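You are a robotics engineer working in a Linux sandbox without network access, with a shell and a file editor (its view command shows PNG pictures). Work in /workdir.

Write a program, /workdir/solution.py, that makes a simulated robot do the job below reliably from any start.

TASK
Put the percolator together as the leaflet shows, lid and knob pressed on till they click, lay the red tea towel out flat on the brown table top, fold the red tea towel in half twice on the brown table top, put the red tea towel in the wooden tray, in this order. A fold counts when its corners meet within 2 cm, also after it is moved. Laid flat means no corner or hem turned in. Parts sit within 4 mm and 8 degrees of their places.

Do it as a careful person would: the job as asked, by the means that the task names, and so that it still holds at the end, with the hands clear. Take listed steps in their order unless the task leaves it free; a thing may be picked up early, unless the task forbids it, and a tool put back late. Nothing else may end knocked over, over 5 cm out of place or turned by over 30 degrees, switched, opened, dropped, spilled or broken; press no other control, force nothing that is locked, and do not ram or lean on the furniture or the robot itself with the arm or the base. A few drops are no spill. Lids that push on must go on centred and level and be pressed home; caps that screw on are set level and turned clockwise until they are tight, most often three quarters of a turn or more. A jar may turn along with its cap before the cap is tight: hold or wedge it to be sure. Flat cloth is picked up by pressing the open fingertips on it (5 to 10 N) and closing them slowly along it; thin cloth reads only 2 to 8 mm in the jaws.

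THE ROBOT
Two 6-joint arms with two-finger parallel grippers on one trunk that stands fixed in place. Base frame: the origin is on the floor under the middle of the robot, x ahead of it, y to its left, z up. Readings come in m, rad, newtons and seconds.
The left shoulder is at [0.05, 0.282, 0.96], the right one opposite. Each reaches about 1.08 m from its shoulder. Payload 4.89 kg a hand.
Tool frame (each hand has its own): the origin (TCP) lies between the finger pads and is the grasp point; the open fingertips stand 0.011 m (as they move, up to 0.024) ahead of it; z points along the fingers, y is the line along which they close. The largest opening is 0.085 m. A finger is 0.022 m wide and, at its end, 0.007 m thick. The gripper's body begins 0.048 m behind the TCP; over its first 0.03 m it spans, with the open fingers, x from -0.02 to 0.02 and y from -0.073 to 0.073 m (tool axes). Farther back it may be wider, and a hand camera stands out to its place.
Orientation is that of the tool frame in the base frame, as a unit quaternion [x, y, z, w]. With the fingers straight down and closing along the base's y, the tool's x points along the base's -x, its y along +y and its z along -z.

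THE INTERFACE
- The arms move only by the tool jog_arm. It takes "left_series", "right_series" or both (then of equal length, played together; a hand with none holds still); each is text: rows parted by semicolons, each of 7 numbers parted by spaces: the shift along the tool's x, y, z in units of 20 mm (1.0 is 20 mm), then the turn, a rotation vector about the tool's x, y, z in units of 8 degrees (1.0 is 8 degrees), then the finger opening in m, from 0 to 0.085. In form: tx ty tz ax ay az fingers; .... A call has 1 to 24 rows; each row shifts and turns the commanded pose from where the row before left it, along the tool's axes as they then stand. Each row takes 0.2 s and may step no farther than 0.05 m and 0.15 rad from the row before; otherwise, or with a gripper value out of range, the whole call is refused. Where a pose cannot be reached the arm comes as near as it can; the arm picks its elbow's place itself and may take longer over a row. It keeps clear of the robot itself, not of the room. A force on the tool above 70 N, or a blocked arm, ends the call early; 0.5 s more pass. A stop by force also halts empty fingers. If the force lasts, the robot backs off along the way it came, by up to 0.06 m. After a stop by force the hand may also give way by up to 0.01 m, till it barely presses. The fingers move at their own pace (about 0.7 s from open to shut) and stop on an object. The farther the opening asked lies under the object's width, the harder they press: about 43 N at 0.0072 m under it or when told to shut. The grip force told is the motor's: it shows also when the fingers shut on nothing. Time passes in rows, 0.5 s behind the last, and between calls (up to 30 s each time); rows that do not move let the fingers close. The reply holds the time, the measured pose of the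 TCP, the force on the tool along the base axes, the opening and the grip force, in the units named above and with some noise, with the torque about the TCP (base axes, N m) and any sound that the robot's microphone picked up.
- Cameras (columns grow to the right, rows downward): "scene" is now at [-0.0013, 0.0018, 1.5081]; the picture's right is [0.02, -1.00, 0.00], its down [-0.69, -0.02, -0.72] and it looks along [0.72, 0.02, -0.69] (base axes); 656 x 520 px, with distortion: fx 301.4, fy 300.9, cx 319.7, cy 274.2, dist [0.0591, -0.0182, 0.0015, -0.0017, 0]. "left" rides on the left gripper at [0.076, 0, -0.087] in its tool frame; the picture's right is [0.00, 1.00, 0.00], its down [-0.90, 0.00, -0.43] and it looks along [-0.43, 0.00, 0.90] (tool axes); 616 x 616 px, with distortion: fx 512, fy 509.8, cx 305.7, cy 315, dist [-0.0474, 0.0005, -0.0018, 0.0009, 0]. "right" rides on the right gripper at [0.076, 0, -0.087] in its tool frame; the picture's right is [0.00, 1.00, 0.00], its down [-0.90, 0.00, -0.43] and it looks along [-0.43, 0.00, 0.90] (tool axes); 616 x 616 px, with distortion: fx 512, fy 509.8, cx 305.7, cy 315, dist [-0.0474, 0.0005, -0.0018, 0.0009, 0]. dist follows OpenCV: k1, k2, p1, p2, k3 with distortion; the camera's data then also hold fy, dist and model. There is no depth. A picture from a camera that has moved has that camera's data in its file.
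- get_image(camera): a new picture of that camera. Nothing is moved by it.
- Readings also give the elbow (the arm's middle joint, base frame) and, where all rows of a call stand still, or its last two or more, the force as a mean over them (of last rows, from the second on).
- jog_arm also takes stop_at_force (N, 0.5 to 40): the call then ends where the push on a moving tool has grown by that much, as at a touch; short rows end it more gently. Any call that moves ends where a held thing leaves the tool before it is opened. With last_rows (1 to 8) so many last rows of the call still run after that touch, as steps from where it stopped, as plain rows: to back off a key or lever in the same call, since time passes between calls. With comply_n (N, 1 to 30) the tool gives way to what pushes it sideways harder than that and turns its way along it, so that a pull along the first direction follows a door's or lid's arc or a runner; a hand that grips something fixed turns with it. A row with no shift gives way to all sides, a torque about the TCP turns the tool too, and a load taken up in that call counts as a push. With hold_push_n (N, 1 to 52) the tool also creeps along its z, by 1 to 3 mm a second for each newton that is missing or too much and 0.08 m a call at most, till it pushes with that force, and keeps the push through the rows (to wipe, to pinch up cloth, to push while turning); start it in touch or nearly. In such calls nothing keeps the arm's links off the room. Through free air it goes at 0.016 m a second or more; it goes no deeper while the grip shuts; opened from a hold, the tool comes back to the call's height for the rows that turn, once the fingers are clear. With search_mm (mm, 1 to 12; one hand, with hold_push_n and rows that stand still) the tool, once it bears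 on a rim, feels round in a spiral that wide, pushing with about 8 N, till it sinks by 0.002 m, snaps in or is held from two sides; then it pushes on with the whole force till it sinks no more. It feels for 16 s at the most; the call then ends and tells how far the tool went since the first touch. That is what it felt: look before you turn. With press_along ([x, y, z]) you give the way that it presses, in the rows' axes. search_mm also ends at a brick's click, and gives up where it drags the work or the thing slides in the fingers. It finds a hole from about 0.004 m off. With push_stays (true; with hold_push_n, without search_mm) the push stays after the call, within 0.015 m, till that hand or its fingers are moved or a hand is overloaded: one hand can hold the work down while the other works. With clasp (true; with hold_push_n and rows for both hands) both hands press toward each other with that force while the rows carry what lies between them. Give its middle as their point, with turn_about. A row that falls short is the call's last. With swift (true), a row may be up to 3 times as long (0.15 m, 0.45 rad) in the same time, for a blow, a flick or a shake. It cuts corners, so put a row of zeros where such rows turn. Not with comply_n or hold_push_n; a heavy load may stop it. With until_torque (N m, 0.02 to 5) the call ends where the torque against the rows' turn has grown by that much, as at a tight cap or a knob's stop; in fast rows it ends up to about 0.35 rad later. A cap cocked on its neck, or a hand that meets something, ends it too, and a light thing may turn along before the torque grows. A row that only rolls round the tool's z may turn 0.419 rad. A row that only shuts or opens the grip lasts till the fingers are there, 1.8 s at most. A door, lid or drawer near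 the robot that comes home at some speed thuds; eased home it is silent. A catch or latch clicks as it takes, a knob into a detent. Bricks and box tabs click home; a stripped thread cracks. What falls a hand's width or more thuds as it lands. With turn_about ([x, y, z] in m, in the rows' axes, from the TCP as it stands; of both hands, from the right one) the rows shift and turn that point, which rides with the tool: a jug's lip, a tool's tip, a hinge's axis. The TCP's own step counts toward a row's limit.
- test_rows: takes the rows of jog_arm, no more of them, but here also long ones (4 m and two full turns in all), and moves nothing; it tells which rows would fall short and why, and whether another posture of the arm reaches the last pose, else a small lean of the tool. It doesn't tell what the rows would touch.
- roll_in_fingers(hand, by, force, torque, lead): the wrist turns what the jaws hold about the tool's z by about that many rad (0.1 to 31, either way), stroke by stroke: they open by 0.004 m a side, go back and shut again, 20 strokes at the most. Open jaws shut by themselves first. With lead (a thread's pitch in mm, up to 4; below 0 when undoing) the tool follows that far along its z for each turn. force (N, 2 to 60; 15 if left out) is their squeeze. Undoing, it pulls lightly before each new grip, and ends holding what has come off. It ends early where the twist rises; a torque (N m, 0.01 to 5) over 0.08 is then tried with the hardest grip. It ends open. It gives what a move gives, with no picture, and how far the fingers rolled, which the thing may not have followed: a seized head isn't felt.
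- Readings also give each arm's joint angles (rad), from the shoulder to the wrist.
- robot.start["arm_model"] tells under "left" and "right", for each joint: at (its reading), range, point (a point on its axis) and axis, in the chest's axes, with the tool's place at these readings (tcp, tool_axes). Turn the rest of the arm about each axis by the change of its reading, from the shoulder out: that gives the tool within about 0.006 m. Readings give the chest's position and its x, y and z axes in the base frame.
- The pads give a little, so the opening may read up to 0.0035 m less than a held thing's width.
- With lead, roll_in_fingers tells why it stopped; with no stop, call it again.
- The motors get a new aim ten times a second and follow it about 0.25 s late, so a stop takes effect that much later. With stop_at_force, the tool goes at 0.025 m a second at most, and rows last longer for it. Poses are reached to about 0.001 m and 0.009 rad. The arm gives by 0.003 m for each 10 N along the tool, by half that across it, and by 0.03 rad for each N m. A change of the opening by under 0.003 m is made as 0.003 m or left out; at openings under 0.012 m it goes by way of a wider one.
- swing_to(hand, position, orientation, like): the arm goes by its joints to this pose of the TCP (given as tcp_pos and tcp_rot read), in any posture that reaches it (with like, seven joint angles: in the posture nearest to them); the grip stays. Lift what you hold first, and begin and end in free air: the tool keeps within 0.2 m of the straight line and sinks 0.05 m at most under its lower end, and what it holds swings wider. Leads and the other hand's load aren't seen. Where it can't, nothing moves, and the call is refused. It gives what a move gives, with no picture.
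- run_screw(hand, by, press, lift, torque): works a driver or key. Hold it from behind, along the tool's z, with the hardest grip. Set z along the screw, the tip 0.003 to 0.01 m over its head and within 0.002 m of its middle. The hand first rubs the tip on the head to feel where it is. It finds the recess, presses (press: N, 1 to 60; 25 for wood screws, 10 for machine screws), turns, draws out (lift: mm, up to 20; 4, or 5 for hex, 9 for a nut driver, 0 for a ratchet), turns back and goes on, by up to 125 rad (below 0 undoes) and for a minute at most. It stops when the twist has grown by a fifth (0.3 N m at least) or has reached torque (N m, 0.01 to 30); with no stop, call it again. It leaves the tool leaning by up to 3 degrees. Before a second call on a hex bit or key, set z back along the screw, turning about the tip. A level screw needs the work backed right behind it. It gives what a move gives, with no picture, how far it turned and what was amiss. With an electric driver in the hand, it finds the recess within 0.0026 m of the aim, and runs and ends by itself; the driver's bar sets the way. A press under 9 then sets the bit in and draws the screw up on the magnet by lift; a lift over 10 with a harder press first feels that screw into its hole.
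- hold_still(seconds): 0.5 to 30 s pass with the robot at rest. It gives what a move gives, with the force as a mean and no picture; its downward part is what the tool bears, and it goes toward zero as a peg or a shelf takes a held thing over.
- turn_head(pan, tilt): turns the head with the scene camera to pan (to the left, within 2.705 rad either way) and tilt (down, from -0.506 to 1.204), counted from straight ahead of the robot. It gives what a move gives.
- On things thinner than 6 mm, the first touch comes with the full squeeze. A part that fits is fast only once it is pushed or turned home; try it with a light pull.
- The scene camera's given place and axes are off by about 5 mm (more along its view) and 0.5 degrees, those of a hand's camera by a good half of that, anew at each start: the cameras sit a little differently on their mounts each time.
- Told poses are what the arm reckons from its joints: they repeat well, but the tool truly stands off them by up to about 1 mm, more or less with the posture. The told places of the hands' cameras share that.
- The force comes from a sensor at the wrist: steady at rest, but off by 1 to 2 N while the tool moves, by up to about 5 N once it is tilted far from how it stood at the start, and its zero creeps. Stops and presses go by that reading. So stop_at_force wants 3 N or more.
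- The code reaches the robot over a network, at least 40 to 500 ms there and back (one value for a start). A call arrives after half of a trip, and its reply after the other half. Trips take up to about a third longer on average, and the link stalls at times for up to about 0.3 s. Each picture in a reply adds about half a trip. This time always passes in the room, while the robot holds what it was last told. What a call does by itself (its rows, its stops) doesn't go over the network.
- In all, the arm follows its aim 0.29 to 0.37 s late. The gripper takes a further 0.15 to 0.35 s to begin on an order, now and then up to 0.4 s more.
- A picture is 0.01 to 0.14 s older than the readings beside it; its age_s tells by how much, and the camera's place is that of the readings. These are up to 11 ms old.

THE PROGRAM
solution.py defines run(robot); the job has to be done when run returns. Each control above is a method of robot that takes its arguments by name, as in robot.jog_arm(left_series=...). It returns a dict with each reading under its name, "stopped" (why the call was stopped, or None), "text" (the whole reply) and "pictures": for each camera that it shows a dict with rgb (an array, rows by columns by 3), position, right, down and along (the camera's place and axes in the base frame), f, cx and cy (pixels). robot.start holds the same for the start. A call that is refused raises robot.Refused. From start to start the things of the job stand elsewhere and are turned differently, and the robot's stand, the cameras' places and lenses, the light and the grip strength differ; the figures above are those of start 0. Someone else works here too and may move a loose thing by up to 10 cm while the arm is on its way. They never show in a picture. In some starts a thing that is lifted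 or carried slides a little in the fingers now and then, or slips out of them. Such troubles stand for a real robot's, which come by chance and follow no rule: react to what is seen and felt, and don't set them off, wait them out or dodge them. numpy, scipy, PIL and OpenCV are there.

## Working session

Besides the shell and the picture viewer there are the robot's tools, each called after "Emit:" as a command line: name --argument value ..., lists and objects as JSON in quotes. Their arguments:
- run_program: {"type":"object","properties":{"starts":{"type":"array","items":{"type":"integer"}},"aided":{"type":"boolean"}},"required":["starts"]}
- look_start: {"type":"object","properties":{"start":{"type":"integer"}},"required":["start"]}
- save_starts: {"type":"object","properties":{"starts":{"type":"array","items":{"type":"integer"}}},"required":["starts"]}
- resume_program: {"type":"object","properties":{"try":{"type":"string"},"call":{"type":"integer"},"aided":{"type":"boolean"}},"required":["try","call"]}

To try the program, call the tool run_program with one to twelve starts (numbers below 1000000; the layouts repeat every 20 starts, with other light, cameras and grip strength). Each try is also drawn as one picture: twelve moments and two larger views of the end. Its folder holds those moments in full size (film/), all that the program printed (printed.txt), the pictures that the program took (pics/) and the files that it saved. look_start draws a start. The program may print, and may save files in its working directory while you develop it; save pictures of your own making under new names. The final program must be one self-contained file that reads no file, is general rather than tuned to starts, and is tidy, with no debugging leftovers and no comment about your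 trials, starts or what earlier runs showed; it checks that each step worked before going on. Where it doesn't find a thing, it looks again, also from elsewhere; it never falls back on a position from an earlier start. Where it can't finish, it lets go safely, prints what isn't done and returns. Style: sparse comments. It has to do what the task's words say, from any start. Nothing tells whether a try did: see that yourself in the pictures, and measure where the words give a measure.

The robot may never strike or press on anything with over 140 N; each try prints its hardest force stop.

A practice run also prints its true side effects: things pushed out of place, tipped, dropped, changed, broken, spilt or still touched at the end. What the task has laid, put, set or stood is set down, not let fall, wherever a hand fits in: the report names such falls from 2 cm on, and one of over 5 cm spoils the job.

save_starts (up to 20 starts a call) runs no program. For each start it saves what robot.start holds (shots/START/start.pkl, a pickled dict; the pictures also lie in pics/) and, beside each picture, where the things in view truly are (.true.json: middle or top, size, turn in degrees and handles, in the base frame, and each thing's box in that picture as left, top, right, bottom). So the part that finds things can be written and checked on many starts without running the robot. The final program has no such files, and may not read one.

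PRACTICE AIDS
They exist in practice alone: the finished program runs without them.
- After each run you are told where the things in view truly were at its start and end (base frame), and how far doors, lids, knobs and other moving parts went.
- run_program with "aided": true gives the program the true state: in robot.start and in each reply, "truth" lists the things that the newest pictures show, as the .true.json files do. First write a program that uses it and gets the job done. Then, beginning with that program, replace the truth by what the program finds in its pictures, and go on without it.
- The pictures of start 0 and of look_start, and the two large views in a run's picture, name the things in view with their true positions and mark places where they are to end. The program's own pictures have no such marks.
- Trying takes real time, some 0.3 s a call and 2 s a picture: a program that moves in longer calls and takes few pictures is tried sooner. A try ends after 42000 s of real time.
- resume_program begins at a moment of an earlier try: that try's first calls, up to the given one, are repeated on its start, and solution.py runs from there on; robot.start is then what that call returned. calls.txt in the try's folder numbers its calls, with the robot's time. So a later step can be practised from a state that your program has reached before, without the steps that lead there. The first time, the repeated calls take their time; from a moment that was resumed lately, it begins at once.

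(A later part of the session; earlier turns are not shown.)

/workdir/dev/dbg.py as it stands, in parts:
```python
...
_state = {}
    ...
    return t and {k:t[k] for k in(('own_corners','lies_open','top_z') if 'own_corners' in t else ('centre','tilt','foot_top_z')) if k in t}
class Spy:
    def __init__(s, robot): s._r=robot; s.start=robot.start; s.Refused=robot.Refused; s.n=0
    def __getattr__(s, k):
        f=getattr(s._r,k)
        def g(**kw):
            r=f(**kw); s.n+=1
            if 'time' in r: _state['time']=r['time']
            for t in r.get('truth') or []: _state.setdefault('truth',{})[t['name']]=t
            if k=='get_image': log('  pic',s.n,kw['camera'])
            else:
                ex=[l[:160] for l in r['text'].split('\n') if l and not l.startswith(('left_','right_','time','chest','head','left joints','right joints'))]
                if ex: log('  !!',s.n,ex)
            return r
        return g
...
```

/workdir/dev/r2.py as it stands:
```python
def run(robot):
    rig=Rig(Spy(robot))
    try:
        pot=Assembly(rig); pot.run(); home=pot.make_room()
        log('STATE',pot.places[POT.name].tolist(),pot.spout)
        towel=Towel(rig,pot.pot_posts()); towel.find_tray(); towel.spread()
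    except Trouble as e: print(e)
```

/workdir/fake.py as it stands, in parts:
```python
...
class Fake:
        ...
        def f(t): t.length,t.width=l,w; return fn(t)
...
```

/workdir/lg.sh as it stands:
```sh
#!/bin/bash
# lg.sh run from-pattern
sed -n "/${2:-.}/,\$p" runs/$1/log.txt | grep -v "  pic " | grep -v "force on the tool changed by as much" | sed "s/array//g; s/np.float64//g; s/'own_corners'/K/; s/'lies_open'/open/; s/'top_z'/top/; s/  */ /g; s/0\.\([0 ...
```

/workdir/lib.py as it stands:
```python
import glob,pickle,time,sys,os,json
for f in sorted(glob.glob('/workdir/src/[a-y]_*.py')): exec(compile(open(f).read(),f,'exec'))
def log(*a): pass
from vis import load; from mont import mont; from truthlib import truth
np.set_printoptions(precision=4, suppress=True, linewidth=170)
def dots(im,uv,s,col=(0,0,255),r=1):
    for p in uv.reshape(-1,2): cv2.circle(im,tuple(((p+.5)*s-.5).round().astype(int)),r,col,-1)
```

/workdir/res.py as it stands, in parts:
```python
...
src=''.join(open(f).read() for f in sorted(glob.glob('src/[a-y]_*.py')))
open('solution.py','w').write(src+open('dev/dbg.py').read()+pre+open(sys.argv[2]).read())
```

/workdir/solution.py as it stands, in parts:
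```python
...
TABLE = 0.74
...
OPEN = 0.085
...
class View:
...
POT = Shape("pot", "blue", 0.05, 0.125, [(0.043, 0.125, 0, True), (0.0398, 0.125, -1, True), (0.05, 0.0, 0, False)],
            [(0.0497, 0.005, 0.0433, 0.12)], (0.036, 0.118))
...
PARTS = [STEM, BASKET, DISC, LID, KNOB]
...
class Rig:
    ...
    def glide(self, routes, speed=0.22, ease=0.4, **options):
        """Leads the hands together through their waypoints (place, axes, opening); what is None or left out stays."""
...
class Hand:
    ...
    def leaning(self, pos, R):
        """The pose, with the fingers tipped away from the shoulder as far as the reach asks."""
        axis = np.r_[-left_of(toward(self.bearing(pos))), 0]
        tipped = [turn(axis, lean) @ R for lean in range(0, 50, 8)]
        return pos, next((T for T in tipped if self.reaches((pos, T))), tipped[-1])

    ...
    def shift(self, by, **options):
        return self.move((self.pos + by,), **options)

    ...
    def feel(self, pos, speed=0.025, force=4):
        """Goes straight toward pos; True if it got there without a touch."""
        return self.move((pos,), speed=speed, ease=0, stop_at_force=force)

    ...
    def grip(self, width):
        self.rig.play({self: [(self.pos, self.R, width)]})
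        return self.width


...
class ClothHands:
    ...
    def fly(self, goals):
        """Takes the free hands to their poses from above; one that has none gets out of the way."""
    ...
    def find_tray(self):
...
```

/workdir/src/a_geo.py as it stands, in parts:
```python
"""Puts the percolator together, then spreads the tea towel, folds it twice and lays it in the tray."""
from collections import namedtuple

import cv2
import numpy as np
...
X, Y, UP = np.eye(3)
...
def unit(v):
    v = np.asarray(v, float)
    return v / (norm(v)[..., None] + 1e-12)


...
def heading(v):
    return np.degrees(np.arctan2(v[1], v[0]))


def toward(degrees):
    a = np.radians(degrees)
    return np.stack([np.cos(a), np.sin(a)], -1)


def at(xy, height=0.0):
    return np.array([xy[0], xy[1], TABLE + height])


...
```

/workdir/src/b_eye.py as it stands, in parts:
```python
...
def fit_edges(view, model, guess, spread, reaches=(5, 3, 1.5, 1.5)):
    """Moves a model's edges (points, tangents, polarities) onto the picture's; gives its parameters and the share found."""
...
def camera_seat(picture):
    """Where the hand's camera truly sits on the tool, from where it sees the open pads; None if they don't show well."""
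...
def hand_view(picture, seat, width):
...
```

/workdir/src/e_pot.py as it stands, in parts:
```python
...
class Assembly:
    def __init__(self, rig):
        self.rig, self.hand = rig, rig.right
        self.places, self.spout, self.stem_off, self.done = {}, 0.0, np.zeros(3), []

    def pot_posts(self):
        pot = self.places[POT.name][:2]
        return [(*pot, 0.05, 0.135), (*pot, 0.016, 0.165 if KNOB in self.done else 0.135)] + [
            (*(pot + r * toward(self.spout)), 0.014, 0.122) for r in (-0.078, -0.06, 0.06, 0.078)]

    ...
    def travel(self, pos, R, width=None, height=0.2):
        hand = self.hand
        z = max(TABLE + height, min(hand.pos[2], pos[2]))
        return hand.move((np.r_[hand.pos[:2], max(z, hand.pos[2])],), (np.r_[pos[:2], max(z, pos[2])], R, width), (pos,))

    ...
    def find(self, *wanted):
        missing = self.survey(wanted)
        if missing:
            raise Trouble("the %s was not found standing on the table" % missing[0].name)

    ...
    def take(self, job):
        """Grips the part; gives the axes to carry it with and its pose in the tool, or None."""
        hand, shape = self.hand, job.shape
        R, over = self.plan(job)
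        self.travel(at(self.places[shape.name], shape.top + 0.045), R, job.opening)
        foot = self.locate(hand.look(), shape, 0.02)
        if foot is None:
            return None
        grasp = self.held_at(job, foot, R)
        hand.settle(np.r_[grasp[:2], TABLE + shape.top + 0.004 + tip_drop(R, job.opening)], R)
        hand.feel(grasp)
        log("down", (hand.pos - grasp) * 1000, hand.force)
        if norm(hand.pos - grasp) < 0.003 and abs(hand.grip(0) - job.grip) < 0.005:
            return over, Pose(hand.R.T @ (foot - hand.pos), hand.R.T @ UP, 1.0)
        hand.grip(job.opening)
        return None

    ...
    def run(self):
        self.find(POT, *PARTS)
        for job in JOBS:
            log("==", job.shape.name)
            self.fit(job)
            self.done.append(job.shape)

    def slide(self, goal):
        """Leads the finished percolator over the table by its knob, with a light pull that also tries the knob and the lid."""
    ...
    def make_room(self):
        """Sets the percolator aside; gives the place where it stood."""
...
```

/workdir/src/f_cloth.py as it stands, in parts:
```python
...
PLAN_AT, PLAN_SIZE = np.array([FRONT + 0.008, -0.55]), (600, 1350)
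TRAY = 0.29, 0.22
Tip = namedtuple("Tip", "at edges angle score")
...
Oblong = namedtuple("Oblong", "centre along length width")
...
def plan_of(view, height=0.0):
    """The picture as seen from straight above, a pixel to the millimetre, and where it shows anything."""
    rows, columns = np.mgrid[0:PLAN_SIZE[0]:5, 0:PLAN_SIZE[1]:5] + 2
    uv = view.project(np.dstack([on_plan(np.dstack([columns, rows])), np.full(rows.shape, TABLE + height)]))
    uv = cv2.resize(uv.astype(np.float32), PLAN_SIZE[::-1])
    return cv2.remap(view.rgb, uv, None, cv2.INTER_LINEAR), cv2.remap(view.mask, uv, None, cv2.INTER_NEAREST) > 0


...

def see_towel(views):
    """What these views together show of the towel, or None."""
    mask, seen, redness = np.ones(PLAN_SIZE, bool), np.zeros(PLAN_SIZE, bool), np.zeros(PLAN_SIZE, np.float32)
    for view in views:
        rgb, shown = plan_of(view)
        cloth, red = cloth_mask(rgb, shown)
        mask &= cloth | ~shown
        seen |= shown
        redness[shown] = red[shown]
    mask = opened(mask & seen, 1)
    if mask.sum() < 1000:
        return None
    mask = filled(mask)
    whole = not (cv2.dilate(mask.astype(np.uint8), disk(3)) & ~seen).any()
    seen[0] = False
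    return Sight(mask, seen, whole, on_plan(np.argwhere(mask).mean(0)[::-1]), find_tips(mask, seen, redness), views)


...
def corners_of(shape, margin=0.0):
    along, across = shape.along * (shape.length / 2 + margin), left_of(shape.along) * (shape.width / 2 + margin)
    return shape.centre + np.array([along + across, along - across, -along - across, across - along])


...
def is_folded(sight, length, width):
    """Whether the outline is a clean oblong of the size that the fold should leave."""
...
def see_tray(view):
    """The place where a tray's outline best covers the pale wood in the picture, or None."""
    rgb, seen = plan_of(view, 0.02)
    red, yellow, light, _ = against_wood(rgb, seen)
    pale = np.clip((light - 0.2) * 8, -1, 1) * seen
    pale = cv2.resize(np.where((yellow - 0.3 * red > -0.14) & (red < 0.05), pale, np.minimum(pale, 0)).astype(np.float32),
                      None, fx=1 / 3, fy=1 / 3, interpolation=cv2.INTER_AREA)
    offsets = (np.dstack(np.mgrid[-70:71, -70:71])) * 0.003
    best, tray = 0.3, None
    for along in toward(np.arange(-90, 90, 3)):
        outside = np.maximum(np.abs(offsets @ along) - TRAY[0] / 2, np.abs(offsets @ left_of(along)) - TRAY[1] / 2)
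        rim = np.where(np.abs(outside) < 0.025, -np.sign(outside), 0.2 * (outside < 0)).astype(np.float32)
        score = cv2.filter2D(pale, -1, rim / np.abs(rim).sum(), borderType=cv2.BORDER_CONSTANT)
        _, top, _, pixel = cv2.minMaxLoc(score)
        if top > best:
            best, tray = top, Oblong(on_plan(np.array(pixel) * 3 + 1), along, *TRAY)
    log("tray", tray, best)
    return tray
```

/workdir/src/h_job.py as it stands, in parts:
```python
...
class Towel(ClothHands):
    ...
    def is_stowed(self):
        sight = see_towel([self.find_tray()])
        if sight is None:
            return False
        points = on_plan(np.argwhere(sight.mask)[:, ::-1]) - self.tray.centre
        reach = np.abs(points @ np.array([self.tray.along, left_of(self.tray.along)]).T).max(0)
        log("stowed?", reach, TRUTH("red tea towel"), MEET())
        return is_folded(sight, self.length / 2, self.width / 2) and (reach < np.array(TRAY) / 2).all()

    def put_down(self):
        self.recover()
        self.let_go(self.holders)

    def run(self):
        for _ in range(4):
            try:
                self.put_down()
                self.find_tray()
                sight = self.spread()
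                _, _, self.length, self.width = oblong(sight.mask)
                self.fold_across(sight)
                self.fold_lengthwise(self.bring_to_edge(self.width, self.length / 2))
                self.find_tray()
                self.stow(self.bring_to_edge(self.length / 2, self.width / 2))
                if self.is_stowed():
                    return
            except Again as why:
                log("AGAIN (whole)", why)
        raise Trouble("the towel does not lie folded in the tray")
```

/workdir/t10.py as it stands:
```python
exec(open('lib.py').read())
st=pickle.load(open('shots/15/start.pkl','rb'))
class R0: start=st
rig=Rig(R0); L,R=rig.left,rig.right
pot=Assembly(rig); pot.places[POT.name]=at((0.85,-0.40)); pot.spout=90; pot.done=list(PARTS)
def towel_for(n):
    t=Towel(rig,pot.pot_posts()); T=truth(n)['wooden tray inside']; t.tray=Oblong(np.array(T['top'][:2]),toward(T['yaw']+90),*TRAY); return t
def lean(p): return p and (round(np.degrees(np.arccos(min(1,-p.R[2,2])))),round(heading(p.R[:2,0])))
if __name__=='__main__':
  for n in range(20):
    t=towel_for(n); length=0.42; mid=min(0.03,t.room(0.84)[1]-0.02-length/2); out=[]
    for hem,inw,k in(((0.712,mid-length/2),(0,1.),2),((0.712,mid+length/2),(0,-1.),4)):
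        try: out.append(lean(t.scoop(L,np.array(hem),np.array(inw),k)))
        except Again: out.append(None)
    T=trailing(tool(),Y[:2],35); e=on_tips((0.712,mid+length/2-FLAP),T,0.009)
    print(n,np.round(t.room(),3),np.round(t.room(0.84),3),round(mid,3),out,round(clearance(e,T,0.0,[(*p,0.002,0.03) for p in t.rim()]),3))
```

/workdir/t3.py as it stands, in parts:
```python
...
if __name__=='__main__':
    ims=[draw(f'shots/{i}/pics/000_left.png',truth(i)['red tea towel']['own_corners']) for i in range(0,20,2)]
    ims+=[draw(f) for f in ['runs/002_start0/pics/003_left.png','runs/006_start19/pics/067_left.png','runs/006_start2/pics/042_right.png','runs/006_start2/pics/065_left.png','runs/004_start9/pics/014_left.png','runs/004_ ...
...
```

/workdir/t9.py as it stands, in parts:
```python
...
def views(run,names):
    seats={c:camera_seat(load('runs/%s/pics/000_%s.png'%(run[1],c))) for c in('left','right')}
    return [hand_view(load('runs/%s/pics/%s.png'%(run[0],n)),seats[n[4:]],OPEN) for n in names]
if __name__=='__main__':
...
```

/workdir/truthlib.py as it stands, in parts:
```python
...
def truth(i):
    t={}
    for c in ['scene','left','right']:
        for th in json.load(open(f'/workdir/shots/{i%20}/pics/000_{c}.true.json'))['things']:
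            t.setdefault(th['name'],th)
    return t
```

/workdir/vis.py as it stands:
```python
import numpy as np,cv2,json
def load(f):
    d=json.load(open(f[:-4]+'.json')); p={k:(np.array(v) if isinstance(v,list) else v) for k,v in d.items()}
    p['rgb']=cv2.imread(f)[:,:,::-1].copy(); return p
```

```bash
cd /workdir; ls runs/032_start55/pics | tail -12; ./lg.sh 032_start55 . 240 | tail -22; cat t14.py; cat truthlib.py; cat fake.py
```

```text
297_left.json
297_left.png
299_scene.json
299_scene.png
302_scene.json
302_scene.png
304_left.json
304_left.png
306_left.json
306_left.png
309_left.json
309_left.png
395.8 over [(([ .763, -.022, .769]), 44.4, ([0., 0., 0.]))] {K: [[.575, -.162, .739], [.573, .105, .736], [.577, .112, .728], [.579, -.156, .735]], open: 0.5, top: .756} MEET [ 8 11 261 267 268 274]
406.1 shut [(([ .764 , -.021, .766]), 2.0, ([-1., -0., 8.]))] {K: [[.593, -.163, .751], [.583, .106, .744], [.585, .112, .734], [.593, -.157, .745]], open: 0.47, top: .761} MEET [ 8 12 263 269 269 276]
407.8 lifted [(([ .763, -.022, .771]), 2.0, ([ 0., 0., -0.]))] {K: [[.592, -.164, 0.75], [.583, .106, .744], [.585, .112, .734], [.592, -.158, .745]], open: 0.47, top: .764} MEET [ 8 12 264 270 270 277]
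412.8 hung [(([.616, .124, .916]), 2.4, ([ 1., -2., -3.])), (([.808, .119, .927]), 2.0, ([0., 0., 0.]))] {K: [[0.62, .084, .798], [.611, .158, .814], [.615, 0.15, .793], [.622, .104, .801]], open: 0.14, top: .919} MEET [20 23 47 57 66 76]
418.1 down [(([ .615, -.143 , .764]), 2.4, ([ 0., -2., -1.]))] {K: [[.615, -.029, .741], [.607, -.054, .751], [.612, -.029, .748], [0.62, -.028, .743]], open: 0.25, top: .792} MEET [ 5 8 9 26 28 30]
420.4 opened [(([ .615, -.143 , .763]), 14.0, ([ 0., -2., -2.]))] {K: [[.615, -.028, .741], [.607, -.054, .753], [.613, -.028, .748], [0.62, -.027, .743]], open: 0.25, top: .787} MEET [ 5 7 9 27 30 32]
422.8 down [(([ .807, -.145, .773]), 2.0, ([-0., 1., 2.]))] {K: [[.615, -.028, .741], [.607, -.053, .752], [.613, -.028, .748], [0.62, -.027, .743]], open: 0.26, top: .781} MEET [ 5 7 9 26 28 30]
425.0 opened [(([ .807, -.156, .768]), 24.4, ([0., 2., 3.]))] {K: [[.615, -.028, .741], [.607, -.053, .752], [.613, -.028, .749], [0.62, -.027, .743]], open: 0.27, top: .778} MEET [ 5 8 9 26 28 30]
427.3 == tug
431.2 sight True [ .720 -.088] [([0.62, -.164], 91, (0.54)), ([.826, -.147], 110, (-0.17)), ([.617, -.027], 104, (-0.73)), ([.825, -.026], 115, (-1.52))] {K: [[.615, -.028, .741], [.607, -.053, .752], [.613, -.028, .748], [0.62, -.027, .743
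434.9 moved? 0.0 0.09 0.22 13049 1347
441.3 tugged [(([ .619, -.098, .759]), 75.6, ([2., 1., 4.]))] {K: [[.579, -0.03, .732], [.567, -.053, 0.75], [.574, -.029, .745], [.582, -.029, 0.74]], open: 0.26, top: .777} MEET [ 9 9 14 25 30 32]
443.6 == stow
446.4 sight True [ .670 -.095] [([.781, -.162], 109, (-0.16)), ([.565, -.011], 121, (-0.88)), ([.565, -.168], 92, (-1.02)), ([.595, -.006], 83, (-1.46)), ([.787, -.041], 116, (-1.52)), ([0.56, -0.12], 102, (-2.29))] {K: [[.579, -0.03, 0.73]
455.0 before [(([ .531, -.088, .749]), 70.4, ([ 1., -2., -2.]))] {K: [[.579, -0.03, 0.73], [.566, -.054, .745], [.574, -.029, .742], [.582, -.029, .739]], open: 0.27, top: .777} MEET [ 9 10 13 26 30 31]
457.9 round [(([ .572, -.088, .749]), 70.4, ([ 1., -2., -3.]))] {K: [[.579, -0.03, 0.73], [.566, -.054, .745], [.574, -.029, .742], [.582, -.029, .739]], open: 0.27, top: .777} MEET [ 9 10 13 26 30 31]
461.8 gripped [(([ .573, -.088, .750]), 4.0, ([ 1., -2., -0.]))] {K: [[.577, -0.03, .736], [.568, -.054, .759], [.577, -0.03, .758], [.581, -0.03, .741]], open: 0.26, top: .777} MEET [ 6 17 22 26 33 34]
466.3 raised [(([ .703, -.088, 1.0038]), 4.0)] {K: [[.679, -.045, .985], [.706, -.054, 1.013], [0.71, -0.03, 1.006], [.688, -.039, .984]], open: 0.08, top: 1.013} MEET [11 25 32 37 40 40]
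473.2 hung [(([.918 , .439, 1.0187]), 4.0)] {K: [[.891, .481, 1.0], [.919, .474, 1.027], [.921, .498, 1.02], [0.9, .488, .999]], open: 0.07, top: 1.027} MEET [11 25 31 37 40 40]
478.9 down [(([.716, .425, .782]), 4.4, ([ 1., -0., 2.]))] {K: [[.698, .479, 0.77], [.718, 0.46, 0.79], [0.72, .484, .783], [.703, 0.48, .767]], open: 0.24, top: 0.79} MEET [ 6 24 25 26 34 34]
481.6 opened [(([.716, .425, .781 ]), 24.8, ([ 0., -0., -0.]))] {K: [[0.69, .478, .761], [.703, 0.46, .784], [.698, .482, .771], [.697, 0.48, 0.76]], open: 0.26, top: .784} MEET [ 7 11 13 26 32 32]
487.9 end [(([.702, .431, 1.1006]), 85.2, ([-1., 0., 0.]))] {K: [[.687, 0.48, .745], [.687, .461, .756], [.692, .484, .749], [.694, .483, .746]], open: 0.27, top: .776} MEET [ 4 8 8 22 25 25]
exec(open('t10.py').read().split("if __name__")[0])
for n in range(20):
    T=truth(n); t=T.get('brown table top',{}); tr=T.get('wooden tray inside',{}); print(n,t.get('top'),t.get('size'),t.get('yaw'),tr.get('top'),tr.get('yaw'))
print(L.chain.range)
def q(h,pos,Rm,via=()):
    k=h.reading("joint angles")[h.chain.used]
    for p,M in list(via)+[(pos,Rm)]:
        k=h.chain.solve(p,M,k)
        if k is None: return None
    return np.degrees(k).round()
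for y in(-0.1,-0.05,0,0.05,0.1):
    print('far right',y,q(R,at((0.80,y),0.03),tool(180),[(at((0.8,y),0.03),tool(a)) for a in (40,80,120,150)]))
for y in(-0.05,0,0.05,0.1,0.15):
  for roll in(-90,90):
    print('horiz',y,roll,q(L,at((0.55,y),0.003),tool(0,90,roll),[(at((0.6,y),0.15),tool(0,a,roll*a/80)) for a in (20,40,60,80)]),q(L,at((0.583,y),0.003),tool(0,90,roll),[(at((0.6,y),0.15),tool(0,a,roll*a/80)) for a in (20,40,60,80)]))
import json,numpy as np
def truth(i):
    t={}
    for c in ['scene','left','right']:
        for th in json.load(open(f'/workdir/shots/{i%20}/pics/000_{c}.true.json'))['things']:
            t.setdefault(th['name'],th)
    return t
# kinematic stand-in for the robot: catches code errors, over-long rows and poses out of reach
exec(open('t10.py').read().split("if __name__")[0])
def arm_balls(h,r):
    p,M,pts,ax=h.chain.forward(np.array(r[h.name+'_joint angles'])[h.chain.used])
    p=np.array(r[h.name+'_tcp_pos']); b=hand_balls(min(OPEN,float(r[h.name+'_width']))); b[:,:3]=p+b[:,:3]@M.T
    k=np.vstack([np.linspace(pts[i],pts[i+1],8) for i in (2,3,4)]+[np.linspace(pts[5],p-0.16*M[:,2],4)])
    return np.vstack([b,np.c_[k,np.full(len(k),0.05)]])
def arm_gap(r):
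    a,b=arm_balls(L,r),arm_balls(R,r); d=norm(a[:,None,:3]-b[:,:3])-a[:,None,3]-b[:,3]; i,j=np.unravel_index(d.argmin(),d.shape)
    return round(float(d.min()),3),int(i),int(j)
class Fake:
    class Refused(Exception): pass
    def __init__(s): s.start=dict(st); s.r=dict(st); s.t=0; s.bad=[]; s.grab=0.007; s.low=(9,); s.gap=(9,)
    def jog_arm(s,**kw):
        text=''
        for h in(L,R):
            if h.name+'_series' not in kw: continue
            rows=kw[h.name+'_series']
            if not rows: continue
            p=np.array(s.r[h.name+'_tcp_pos'],float); M=Rot.from_quat(s.r[h.name+'_tcp_rot']).as_matrix(); q=np.array(s.r[h.name+'_joint angles'],float)
            rows=[np.array(r.split(),float) for r in rows.split(';')]; assert len(rows)<=24
            for r in rows:
                assert norm(r[:3])*0.02<=0.05 and np.radians(norm(r[3:6])*8)<=0.15 and 0<=r[6]<=0.085,r
                p=p+M@r[:3]*0.02; M=M@Rot.from_rotvec(r[3:6]*8,degrees=True).as_matrix()
                k=h.chain.solve(p,M,q[h.chain.used])
                if k is None: s.bad.append((h.name,p.round(3).tolist(),round(np.degrees(np.arccos(min(1,-M[2,2]))))))
                else: q[h.chain.used]=k
                s.low=min(s.low,(round(float(clearance(p,M,r[6],s.posts)),3),h.name,p.round(3).tolist(),round(heading(M[:2,0]))))
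            s.r.update({h.name+'_tcp_pos':p,h.name+'_tcp_rot':Rot.from_matrix(M).as_quat(),h.name+'_joint angles':q,h.name+'_width':r[6] or s.grab})
        s.t+=0.2*len(rows)+0.5
        s.gap=min(s.gap,arm_gap(s.r)+(round(s.t),))
        if kw.get('stop_at_force')==4 and 'left_series' in kw and 'right_series' in kw and norm(s.r['left_tcp_pos']-s.r['right_tcp_pos'])>s.taut: return dict(s.r,text='',stopped='force')
        return dict(s.r,text=text,stopped=None)
    def hold_still(s,seconds): return dict(s.r,text='',stopped=None)
    def get_image(s,camera): return {'pictures':st['pictures']}
def SHOT(*a): pass
SCENE=SHOT
def TRUTH(*a): pass
MEET=TRUTH
has_moved=lambda *a:False
see_tail=lambda *a:(np.array([0.73,0.1]),toward(88))
def rect(c,l,w,yaw=90):
    m=np.zeros(PLAN_SIZE,np.uint8); k=corners_of(Oblong(np.array(c),toward(yaw),l,w)); cv2.fillPoly(m,[((k-PLAN_AT)*1000)[:,::-1].round().astype(np.int32)],1)
    tips=[Tip(k[i],[unit(k[i-1]-k[i]),unit(k[(i+1)%4]-k[i])],90,0.5) for i in range(4)]
    return Sight(m>0,np.ones(PLAN_SIZE,bool),True,np.array(c),tips,[])
def trial(n,name,fn,taut=0.36):
    f=Fake(); f.taut=taut; rig.robot=f; rig.reply=f.r; L.asked=R.asked=OPEN; t=towel_for(n); f.posts=t.posts+[(*p,0.002,0.03) for p in t.rim()]
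    try: r=fn(t)
    except (Again,Trouble) as e: r=repr(e)
    print(n,name,r,'t=%.0f'%f.t,f.low,'gap',f.gap,len(f.bad),f.bad[:1],f.bad[-1:])
if __name__=='__main__':
  for n in map(int,sys.argv[1:]):
    t=towel_for(n); m=min(0.03,t.room(0.84)[1]-0.23); m2=min(0,t.room()[1]-0.2)
    def sized(l,w,fn):
        def f(t): t.length,t.width=l,w; return fn(t)
        return f
    trial(n,'fold1',sized(0.42,0.278,lambda t:t.fold_across(rect((0.785,m2),0.415,0.275))))
    trial(n,'fold1s',sized(0.35,0.25,lambda t:t.fold_across(rect((0.785,m2),0.35,0.25))))
    trial(n,'fold1r',sized(0.42,0.278,lambda t:t.fold_across(rect((0.797,0.005),0.415,0.275))))
    y=min(-0.03,t.room(0.9)[1]-0.17)
    def edge(t):
        ss=[rect((0.735,y),0.275,0.2075,87),rect((0.67,y),0.275,0.2075,90)]; t.survey=lambda:ss.pop(0); return bool(t.bring_to_edge(0.275,0.2075))
    trial(n,'tug',edge)
    trial(n,'fold2',sized(0.42,0.278,lambda t:t.fold_lengthwise(rect((0.67,y),0.275,0.2075,88))))
    trial(n,'fold2s',sized(0.35,0.25,lambda t:t.fold_lengthwise(rect((0.653,y),0.25,0.175,92))))
    trial(n,'stow',sized(0.42,0.278,lambda t:t.stow(rect((0.67,-0.08),0.21,0.137,0))))
    trial(n,'stows',sized(0.35,0.25,lambda t:t.stow(rect((0.653,-0.08),0.175,0.125,0))))
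    if len(sys.argv)>3: continue
    trial(n,'near',lambda t:t.take_pair(rect((0.775,m2),0.415,0.275)))
    def far(t): t.doubted=[np.array([0.64,m2+y]) for y in(-0.2,0.2)]; return t.take_pair(rect((0.775,m2),0.415,0.275))
    trial(n,'far',far,0.4)
    for y in (0.1,-0.1):
        def first(t):
            s=rect((0.78,y),0.2,0.1,100); t.take_first(s); h=t.holders[0]; t.overlook(t.centre); return h.name,t.take_second(rect((0.76,-0.1*h.side-0.03),0.2,0.1,70))
        trial(n,'first',first,0.4)
    trial(n,'drag',lambda t:t.drag(rect((0.88,0.12),0.2,0.15)))
```

View /workdir/runs/032_start55/pics/309_left.png

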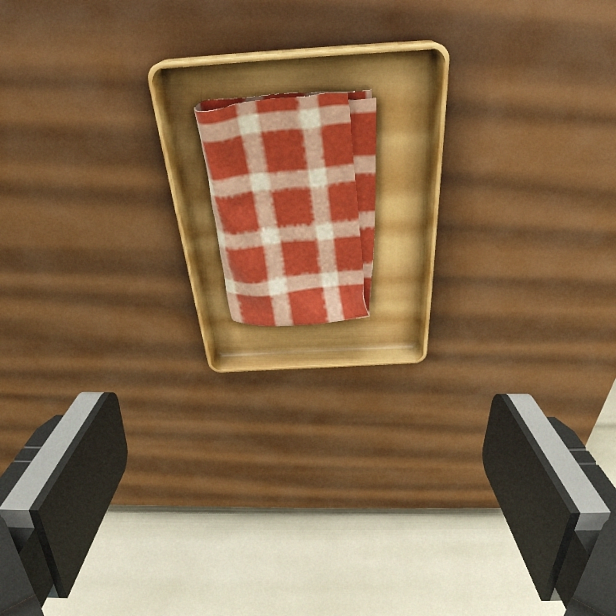

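```bash
cd /workdir; cat t10.py; grep -H "tray Oblong" runs/*/log.txt | cut -c1-220; python3 -c "
from truthlib import truth
for n in range(20):
    t=truth(n); print(n,t['wooden tray inside']['top'],t['wooden tray inside']['yaw'], t['red tea towel'].get('size'), t['red tea towel'].get('centre'), t['red tea towel'].get('lies_open'))
"
```

```text
exec(open('lib.py').read())
st=pickle.load(open('shots/15/start.pkl','rb'))
class R0: start=st
rig=Rig(R0); L,R=rig.left,rig.right
pot=Assembly(rig); pot.places[POT.name]=at((0.85,-0.40)); pot.spout=90; pot.done=list(PARTS)
def towel_for(n):
    t=Towel(rig,pot.pot_posts()); T=truth(n)['wooden tray inside']; t.tray=Oblong(np.array(T['top'][:2]),toward(T['yaw']+90),*TRAY); return t
def lean(p): return p and (round(np.degrees(np.arccos(min(1,-p.R[2,2])))),round(heading(p.R[:2,0])))
if __name__=='__main__':
  for n in range(20):
    t=towel_for(n); length=0.42; mid=min(0.03,t.room(0.84)[1]-0.02-length/2); out=[]
    for hem,inw,k in(((0.712,mid-length/2),(0,1.),2),((0.712,mid+length/2),(0,-1.),4)):
        try: out.append(lean(t.scoop(L,np.array(hem),np.array(inw),k)))
        except Again: out.append(None)
    T=trailing(tool(),Y[:2],35); e=on_tips((0.712,mid+length/2-FLAP),T,0.009)
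    print(n,np.round(t.room(),3),np.round(t.room(0.84),3),round(mid,3),out,round(clearance(e,T,0.0,[(*p,0.002,0.03) for p in t.rim()]),3))
runs/010_start53/log.txt:147.1 tray Oblong(centre=array([0.822, 0.474]), along=array([ 0.9135, -0.4067]), length=0.29, width=0.22) 0.6984342932701111
runs/010_start53/log.txt:150.8 tray Oblong(centre=array([0.834, 0.459]), along=array([ 0.9135, -0.4067]), length=0.29, width=0.22) 0.7338597774505615
runs/010_start55/log.txt:149.7 tray Oblong(centre=array([0.798, 0.435]), along=array([1., 0.]), length=0.29, width=0.22) 0.5955830812454224
runs/010_start55/log.txt:154.1 tray Oblong(centre=array([0.813, 0.423]), along=array([0.9945, 0.1045]), length=0.29, width=0.22) 0.6240637898445129
runs/010_start56/log.txt:141.8 tray Oblong(centre=array([0.906, 0.372]), along=array([0.891, 0.454]), length=0.29, width=0.22) 0.712186336517334
runs/010_start56/log.txt:145.4 tray Oblong(centre=array([0.903, 0.363]), along=array([0.9135, 0.4067]), length=0.29, width=0.22) 0.7362083792686462
0 [0.839, 0.455, 0.744] -89.0 None [0.885, 0.067, 0.759] 0.28
1 [0.926, 0.482, 0.744] -87.0 None [0.915, 0.123, 0.758] 0.29
2 [0.845, 0.449, 0.744] -118.0 None [0.868, 0.134, 0.762] 0.21
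3 [0.886, 0.357, 0.744] -92.0 None [0.848, 0.129, 0.758] 0.29
4 [0.914, 0.404, 0.744] -111.0 None [0.903, 0.127, 0.761] 0.24
5 [0.859, 0.425, 0.744] -59.0 None [0.813, 0.149, 0.758] 0.25
6 [0.938, 0.494, 0.744] -115.0 None [0.869, 0.138, 0.758] 0.27
7 [0.851, 0.428, 0.744] -120.0 None [0.856, 0.155, 0.757] 0.29
8 [0.937, 0.469, 0.744] -72.0 None [0.833, 0.127, 0.758] 0.31
9 [0.867, 0.333, 0.744] -89.0 None [0.894, 0.124, 0.76] 0.25
10 [0.936, 0.412, 0.744] -119.0 None [0.923, 0.129, 0.759] 0.27
11 [0.825, 0.487, 0.744] -70.0 None [0.848, 0.126, 0.759] 0.27
12 [0.938, 0.429, 0.744] -63.0 None [0.842, 0.127, 0.758] 0.3
13 [0.823, 0.461, 0.744] -115.0 None [0.938, 0.18, 0.758] 0.31
14 [0.841, 0.376, 0.744] -98.0 None [0.877, 0.115, 0.761] 0.25
15 [0.802, 0.432, 0.744] -86.0 None [0.901, 0.158, 0.759] 0.28
16 [0.894, 0.363, 0.744] -64.0 None [0.88, 0.064, 0.756] 0.31
17 [0.823, 0.402, 0.744] -91.0 None [0.909, 0.109, 0.757] 0.3
18 [0.835, 0.462, 0.744] -103.0 None [0.848, 0.111, 0.759] 0.27
19 [0.9, 0.527, 0.744] -69.0 None [0.872, 0.203, 0.757] 0.31
```

```bash
cd /workdir; cat > t15.py <<'EOF'
exec(open('lib.py').read())
print([truth(n)['wooden tray inside'].get('size') for n in range(20)])
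def rim_model(tray,h):
    def model(y):
        along=toward(heading(tray.along)+np.degrees(y[2])); k=corners_of(Oblong(tray.centre+y[:2],along,TRAY[0]+y[3],TRAY[1]+y[4]))
        pts=np.vstack([np.linspace(a,b,24)[2:-2] for a,b in zip(k,np.roll(k,1,0))]); tg=np.repeat(unit(np.roll(k,1,0)-k),20,0)
        return np.c_[pts,np.full(80,TABLE+h)],np.c_[tg,np.zeros(80)],np.ones(80)
    return model
for run,f,n in(('032_start55','309_left',15),('010_start55',None,15),('010_start53',None,13),('010_start56',None,16)):
    if f is None:
        L=open('runs/%s/log.txt'%run).read().split('\n'); i=[k for k,l in enumerate(L) if 'tray Oblong' in l][1]; f='%03d_left'%int(L[i-1].split()[2])
    base='runs/'+('010_start55' if run.startswith('032') else run)
    seat=camera_seat(load(base+'/pics/000_left.png'))
    v=hand_view(load('runs/%s/pics/%s.png'%(run,f)),seat,OPEN); t=see_tray(v); T=truth(n)['wooden tray inside']
    for h in(0.034,):
        x,s=fit_edges(v,rim_model(t,h),np.zeros(5),[0.02,0.02,0.05,0.01,0.01],(18,10,5,2))
        print(run,f,t.centre-T['top'][:2],t.centre+x[:2]-T['top'][:2],heading(t.along)+np.degrees(x[2])-T['yaw']-90,np.array(TRAY)+x[3:],s)
EOF
python3 t15.py
```

```text
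[[0.204, 0.274], [0.204, 0.274], [0.204, 0.274], [0.204, 0.274], [0.204, 0.274], [0.204, 0.274], [0.204, 0.274], [0.204, 0.274], [0.204, 0.274], [0.204, 0.274], [0.204, 0.274], [0.204, 0.274], [0.204, 0.274], [0.204, 0.274], [0.204, 0.274], [0.204, 0.274], [0.204, 0.274], [0.204, 0.274], [0.204, 0.274], [0.204, 0.274]]
032_start55 309_left [ 0.011 -0.009] [0.0018 0.0003] -0.010818835131658489 [0.2784 0.2173] 0.925Traceback (most recent call last):
  File "/workdir/t15.py", line 14, in <module>
    v=hand_view(load('runs/%s/pics/%s.png'%(run,f)),seat,OPEN); t=see_tray(v); T=truth(n)['wooden tray inside']
                ~~~~^^^^^^^^^^^^^^^^^^^^^^^^^^^^^^^
  File "/workdir/vis.py", line 3, in load
    d=json.load(open(f[:-4]+'.json')); p={k:(np.array(v) if isinstance(v,list) else v) for k,v in d.items()}
                ~~~~^^^^^^^^^^^^^^^^
FileNotFoundError: [Errno 2] No such file or directory: 'runs/010_start55/pics/096_left.json'
```

```bash
cd /workdir; grep -B3 "tray Oblong" runs/010_start55/log.txt | cut -c1-100; ls runs/010_start55/pics | grep png | tail -22 | tr '\n' ' '; ls runs/010_start53/pics | grep png | tail -32| tr '\n' ' '; ls runs/010_start56/pics | grep png | tail -32| tr '\n' ' '
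```

```text
149.7 seated [  0.2142   0.046  137.2748] 0.81 {'centre': [0.804, -0.46, 0.89], 'tilt': 0, 'foot_top
149.7 STATE [0.8054574317102544, -0.4598122951782283, 0.74] 354
149.7   pic 94 scene
149.7 tray Oblong(centre=array([0.798, 0.435]), along=array([1., 0.]), length=0.29, width=0.22) 0.59
154.1   pic 96 left
154.1 tray Oblong(centre=array([0.813, 0.423]), along=array([0.9945, 0.1045]), length=0.29, width=0.
165_right.png 167_right.png 171_left.png 172_right.png 174_left.png 180_left.png 181_right.png 186_right.png 187_left.png 188_right.png 190_left.png 191_right.png 195_left.png 196_right.png 198_left.png 204_left.png 205_right.png 210_right.png 211_left.png 212_right.png 215_left.png 216_right.png 128_left.png 134_left.png 135_left.png 137_left.png 141_left.png 142_right.png 144_left.png 150_left.png 153_scene.png 155_left.png 157_left.png 161_left.png 162_right.png 164_left.png 170_left.png 171_right.png 176_right.png 180_scene.png 182_left.png 183_right.png 185_left.png 186_right.png 189_left.png 190_right.png 193_left.png 198_left.png 203_scene.png 206_left.png 208_left.png 211_left.png 212_right.png 215_right.png 118_left.png 120_left.png 121_right.png 124_right.png 130_right.png 133_scene.png 135_right.png 137_right.png 141_left.png 142_right.png 144_right.png 151_right.png 152_right.png 154_right.png 157_left.png 158_right.png 161_right.png 167_right.png 168_right.png 171_right.png 174_left.png 175_right.png 177_right.png 183_right.png 184_right.png 186_right.png 190_left.png 191_right.png 193_right.png 199_right.png 200_right.png 202_right.png 
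```

```bash
cd /workdir; sed -i "s/f='%03d_left'%int(L\[i-1\].split()\[2\])/k=int(L[i-1].split()[2]); f=[g for g in sorted(os.listdir('runs\/%s\/pics'%run)) if g.endswith('left.png') and int(g[:3])>=k][0][:-4]/" t15.py; python3 t15.py | tail -4
```

```text
032_start55 309_left [ 0.011 -0.009] [0.0018 0.0003] -0.010818835131658489 [0.2784 0.2173] 0.925
010_start55 118_left [ 0.011 -0.009] [0.0017 0.0006] 0.02239450364163531 [0.278  0.2172] 0.9375
010_start53 122_left [ 0.011 -0.002] [ 0.0009 -0.0005] -0.29251741257132835 [0.2789 0.2174] 0.925
010_start56 118_left [0.009 0.   ] [-0.0034 -0.0011] -0.5832093042822919 [0.288  0.2167] 1.0
```

```bash
cd /workdir; python3 - <<'EOF'
import re
p='src/f_cloth.py'; s=open(p).read()
s=s.replace("TRAY = 0.29, 0.22","TRAY = 0.286, 0.216")
s=s.replace('''    log("tray", tray, best)
    return tray
''','''    if tray is None:
        return None

    def moved(by):
        return Oblong(tray.centre + by[:2], toward(heading(tray.along) + np.degrees(by[2])), *TRAY)

    def rim_edges(by):
        corners = corners_of(moved(by))
        points = np.vstack([np.linspace(a, b, 24)[2:-2] for a, b in zip(corners, np.roll(corners, 1, 0))])
        tangents = np.repeat(unit(np.roll(corners, 1, 0) - corners), 20, 0)
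        return np.c_[points, np.full(80, TABLE + 0.034)], np.c_[tangents, np.zeros(80)], np.ones(80)

    by, share = fit_edges(view, rim_edges, np.zeros(3), [0.02, 0.02, 0.05], (18, 10, 5, 3))
    log("tray", tray.centre, best, moved(by), share)
    return moved(by) if share > 0.4 else tray
''')
s=s.replace('''def see_towel(views):''','''def see_towel(views, height=0.0):''').replace('''        rgb, shown = plan_of(view)
        cloth, red''','''        rgb, shown = plan_of(view, height)
        cloth, red''')
open(p,'w').write(s)
p='src/h_job.py'; s=open(p).read()
s=s.replace("see_towel([self.find_tray()])","see_towel([self.find_tray()], 0.012)")
open(p,'w').write(s)

p='src/e_pot.py'; s=open(p).read()
s=s.replace("self.places, self.spout, self.stem_off, self.done = {}, 0.0, np.zeros(3), []","self.places, self.spout, self.stem_off, self.done, self.taken_at = {}, 0.0, np.zeros(3), [], None")
s=s.replace('''abs(hand.grip(0) - job.grip) < 0.005:
            return over,''','''abs(hand.grip(0) - job.grip) < 0.005:
            self.taken_at = grasp, R
            return over,''')
s=s.replace('''    def run(self):
        self.find(POT, *PARTS)''','''    def put_down(self):
        """Sets a part that is still in the hand back where it was taken."""
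        hand = self.hand
        if hand.asked == 0 and hand.width > 0.004:
            if self.taken_at:
                grasp, R = self.taken_at
                self.travel(grasp + UP * 0.03, R, height=0.3)
                hand.feel(grasp - UP * 0.01)
            hand.grip(hand.width + 0.012)
            hand.shift(UP * 0.06, speed=0.08)

    def run(self):
        self.find(POT, *PARTS)''')
s=s.replace('''            self.done.append(job.shape)
''','''            self.done.append(job.shape)
        self.taken_at = None
''')
open(p,'w').write(s)
open('src/z_run.py','w').write('''

def run(robot):
    rig = Rig(robot)
    worker = percolator = Assembly(rig)
    undone = ["the percolator is put together", "the towel lies folded in the tray", "the percolator is back in its place"]
    try:
        percolator.run()
        home = percolator.make_room()
        log("STATE", percolator.places[POT.name].tolist(), percolator.spout)
        undone.pop(0)
        worker = Towel(rig, percolator.pot_posts())
        worker.run()
        undone.pop(0)
        worker.fly({})
        worker = percolator
        percolator.slide(home)
        print("Done.")
    except (Trouble, Again, robot.Refused) as why:
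        print("Stopped: %s. Not done: %s." % (why, "; ".join(undone)))
        with suppress(Trouble, Again, robot.Refused):
            worker.put_down()
    with suppress(robot.Refused):
        rig.glide({hand: [hand.leaning(at(hand.pos, max(hand.pos[2] - TABLE, 0.3)), hand.R)] for hand in (rig.left, rig.right)})
''')
p='src/a_geo.py'; s=open(p).read()
s=s.replace("from collections import namedtuple\n","from collections import namedtuple\nfrom contextlib import suppress\n")
open(p,'w').write(s)
open('dev/r2.py','w').write('''_run=run
def run(robot):
    try: _run(Spy(robot))
    except Cap: print('CAP')
''')
p='dev/dbg.py'; s=open(p).read()
s=s.replace("class Spy:","CAP=9e9\nclass Cap(Exception): pass\nclass Spy:").replace("            r=f(**kw); s.n+=1\n","            if _state.get('time',0)>CAP: raise Cap()\n            r=f(**kw); s.n+=1\n")
open(p,'w').write(s)
open('full.sh','w').write('''#!/bin/bash
# full.sh CAP : dev build of the whole program
cd /workdir; cat src/[a-z]_*.py dev/dbg.py dev/r2.py > solution.py; echo "CAP=${1:-900}" >> solution.py; python3 -m pyflakes solution.py 2>/dev/null; python3 -c "import ast;ast.parse(open('solution.py').read())"
''')
EOF
chmod +x full.sh; cat > t15.py <<'EOF'
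exec(open('lib.py').read())
def log(*a): print('   ',*a)
for run,f,n in(('032_start55','309_left',15),('010_start55','118_left',15),('010_start53','122_left',13),('010_start56','118_left',16)):
    base='runs/'+('010_start55' if run.startswith('032') else run)
    seat=camera_seat(load(base+'/pics/000_left.png'))
    v=hand_view(load('runs/%s/pics/%s.png'%(run,f)),seat,OPEN); t=see_tray(v); T=truth(n)['wooden tray inside']
    print(run,t.centre-T['top'][:2],heading(t.along)-T['yaw']-90)
    if n==15 and f[0]=='3': print(is_folded(see_towel([v],0.012),0.207,0.137))
def log(*a): pass
for n in range(20):
    st=pickle.load(open('shots/%d/start.pkl'%n,'rb')); t=see_tray(View(st['pictures']['scene'])); T=truth(n)['wooden tray inside']
    print(n,t and (t.centre-T['top'][:2],round(heading(t.along)-T['yaw']-90)))
EOF
python3 t15.py; python3 fake.py 15 | cut -c1-200
```

```text
    tray [0.813 0.423] 0.42508214712142944 Oblong(centre=array([0.7979, 0.4322]), along=array([0.9975, 0.0706]), length=0.286, width=0.216) 0.5625
032_start55 [-0.0041  0.0002] 0.04921110738565915
    folded? [10.1698  5.6997] 0.963986582618158
True
    tray [0.813 0.423] 0.6577714085578918 Oblong(centre=array([0.8077, 0.4331]), along=array([0.9976, 0.0697]), length=0.286, width=0.216) 0.6875
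010_start55 [0.0057 0.0011] -0.0032938676179554705
    tray [0.834 0.465] 0.7508610486984253 Oblong(centre=array([0.8193, 0.4621]), along=array([ 0.904 , -0.4275]), length=0.286, width=0.216) 0.6125
010_start53 [-0.0037  0.0011] -0.30696275328293154
    tray [0.906 0.36 ] 0.7541211247444153 Oblong(centre=array([0.8898, 0.3616]), along=array([0.903 , 0.4297]), length=0.286, width=0.216) 0.75
010_start56 [-0.0042 -0.0014] -0.5515405964995637
0 (array([-0.025 ,  0.0107]), 0)
1 (array([-0.0125, -0.0091]), -4)
2 (array([-0.0122,  0.0041]), 0)
3 (array([-0.0214, -0.002 ]), 1)
4 (array([-0.0284, -0.0103]), 0)
5 (array([-0.0303, -0.0103]), 0)
6 (array([-0.0183, -0.0036]), 1)
7 (array([-0.0172, -0.0207]), -1)
8 (array([-0.0469, -0.0031]), 1)
9 (array([-0.0409, -0.016 ]), 0)
10 (array([-0.0176, -0.0084]), 0)
11 (array([-0.0178, -0.0099]), -1)
12 (array([-0.0389, -0.0231]), 1)
13 (array([0.017, 0.007]), 7)
14 (array([-0.0205, -0.0177]), 0)
15 (array([-0.0334, -0.0082]), 0)
16 (array([-0.0284, -0.0197]), -1)
17 (array([-0.0086, -0.0084]), 0)
18 (array([-0.0241, -0.0142]), 0)
19 (array([-0.015 ,  0.0006]), 0)
15 fold1 None t=24 (0.105, 'left', [0.82, 0.096, 0.773], 95) gap (0.088, 48, 36, 4) 0 [] []
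15 fold1s None t=23 (0.115, 'left', [0.777, 0.082, 0.775], 95) gap (0.065, 48, 36, 4) 0 [] []
15 fold1r None t=24 (0.108, 'left', [0.685, 0.093, 0.796], 100) gap (0.037, 47, 36, 4) 0 [] []
15 tug True t=11 (0.248, 'left', [0.655, 0.108, 0.974], 178) gap (0.335, 48, 5, 3) 0 [] []
15 fold2 None t=49 (0.043, 'right', [0.812, -0.179, 0.818], -180) gap (0.018, 4, 8, 39) 0 [] []
15 fold2s None t=48 (0.064, 'right', [0.779, -0.179, 0.818], -180) gap (0.018, 4, 8, 39) 0 [] []
15 stow None t=28 (0.024, 'left', [0.731, 0.439, 0.781], -86) gap (0.217, 19, 5, 14) 0 [] []
15 stows None t=27 (0.036, 'left', [0.749, 0.44, 0.781], -86) gap (0.229, 20, 5, 14) 0 [] []
15 near True t=37 (0.073, 'left', [0.708, 0.193, 0.769], 90) gap (0.22, 48, 48, 22) 0 [] []
15 far True t=37 (0.015, 'right', [0.872, -0.195, 0.785], -90) gap (0.22, 48, 48, 22) 0 [] []
15 first ('left', True) t=67 (0.015, 'right', [0.872, -0.195, 0.785], -90) gap (0.163, 14, 48, 23) 0 [] []
15 first ('right', True) t=67 (0.014, 'right', [0.884, -0.195, 0.79], -90) gap (0.194, 48, 6, 22) 0 [] []
15 drag None t=20 (0.075, 'left', [0.745, 0.2, 0.785], -180) gap (0.163, 14, 48, 12) 0 [] []
```

```bash
cd /workdir; ./full.sh 470
```

```text
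(no output)
```

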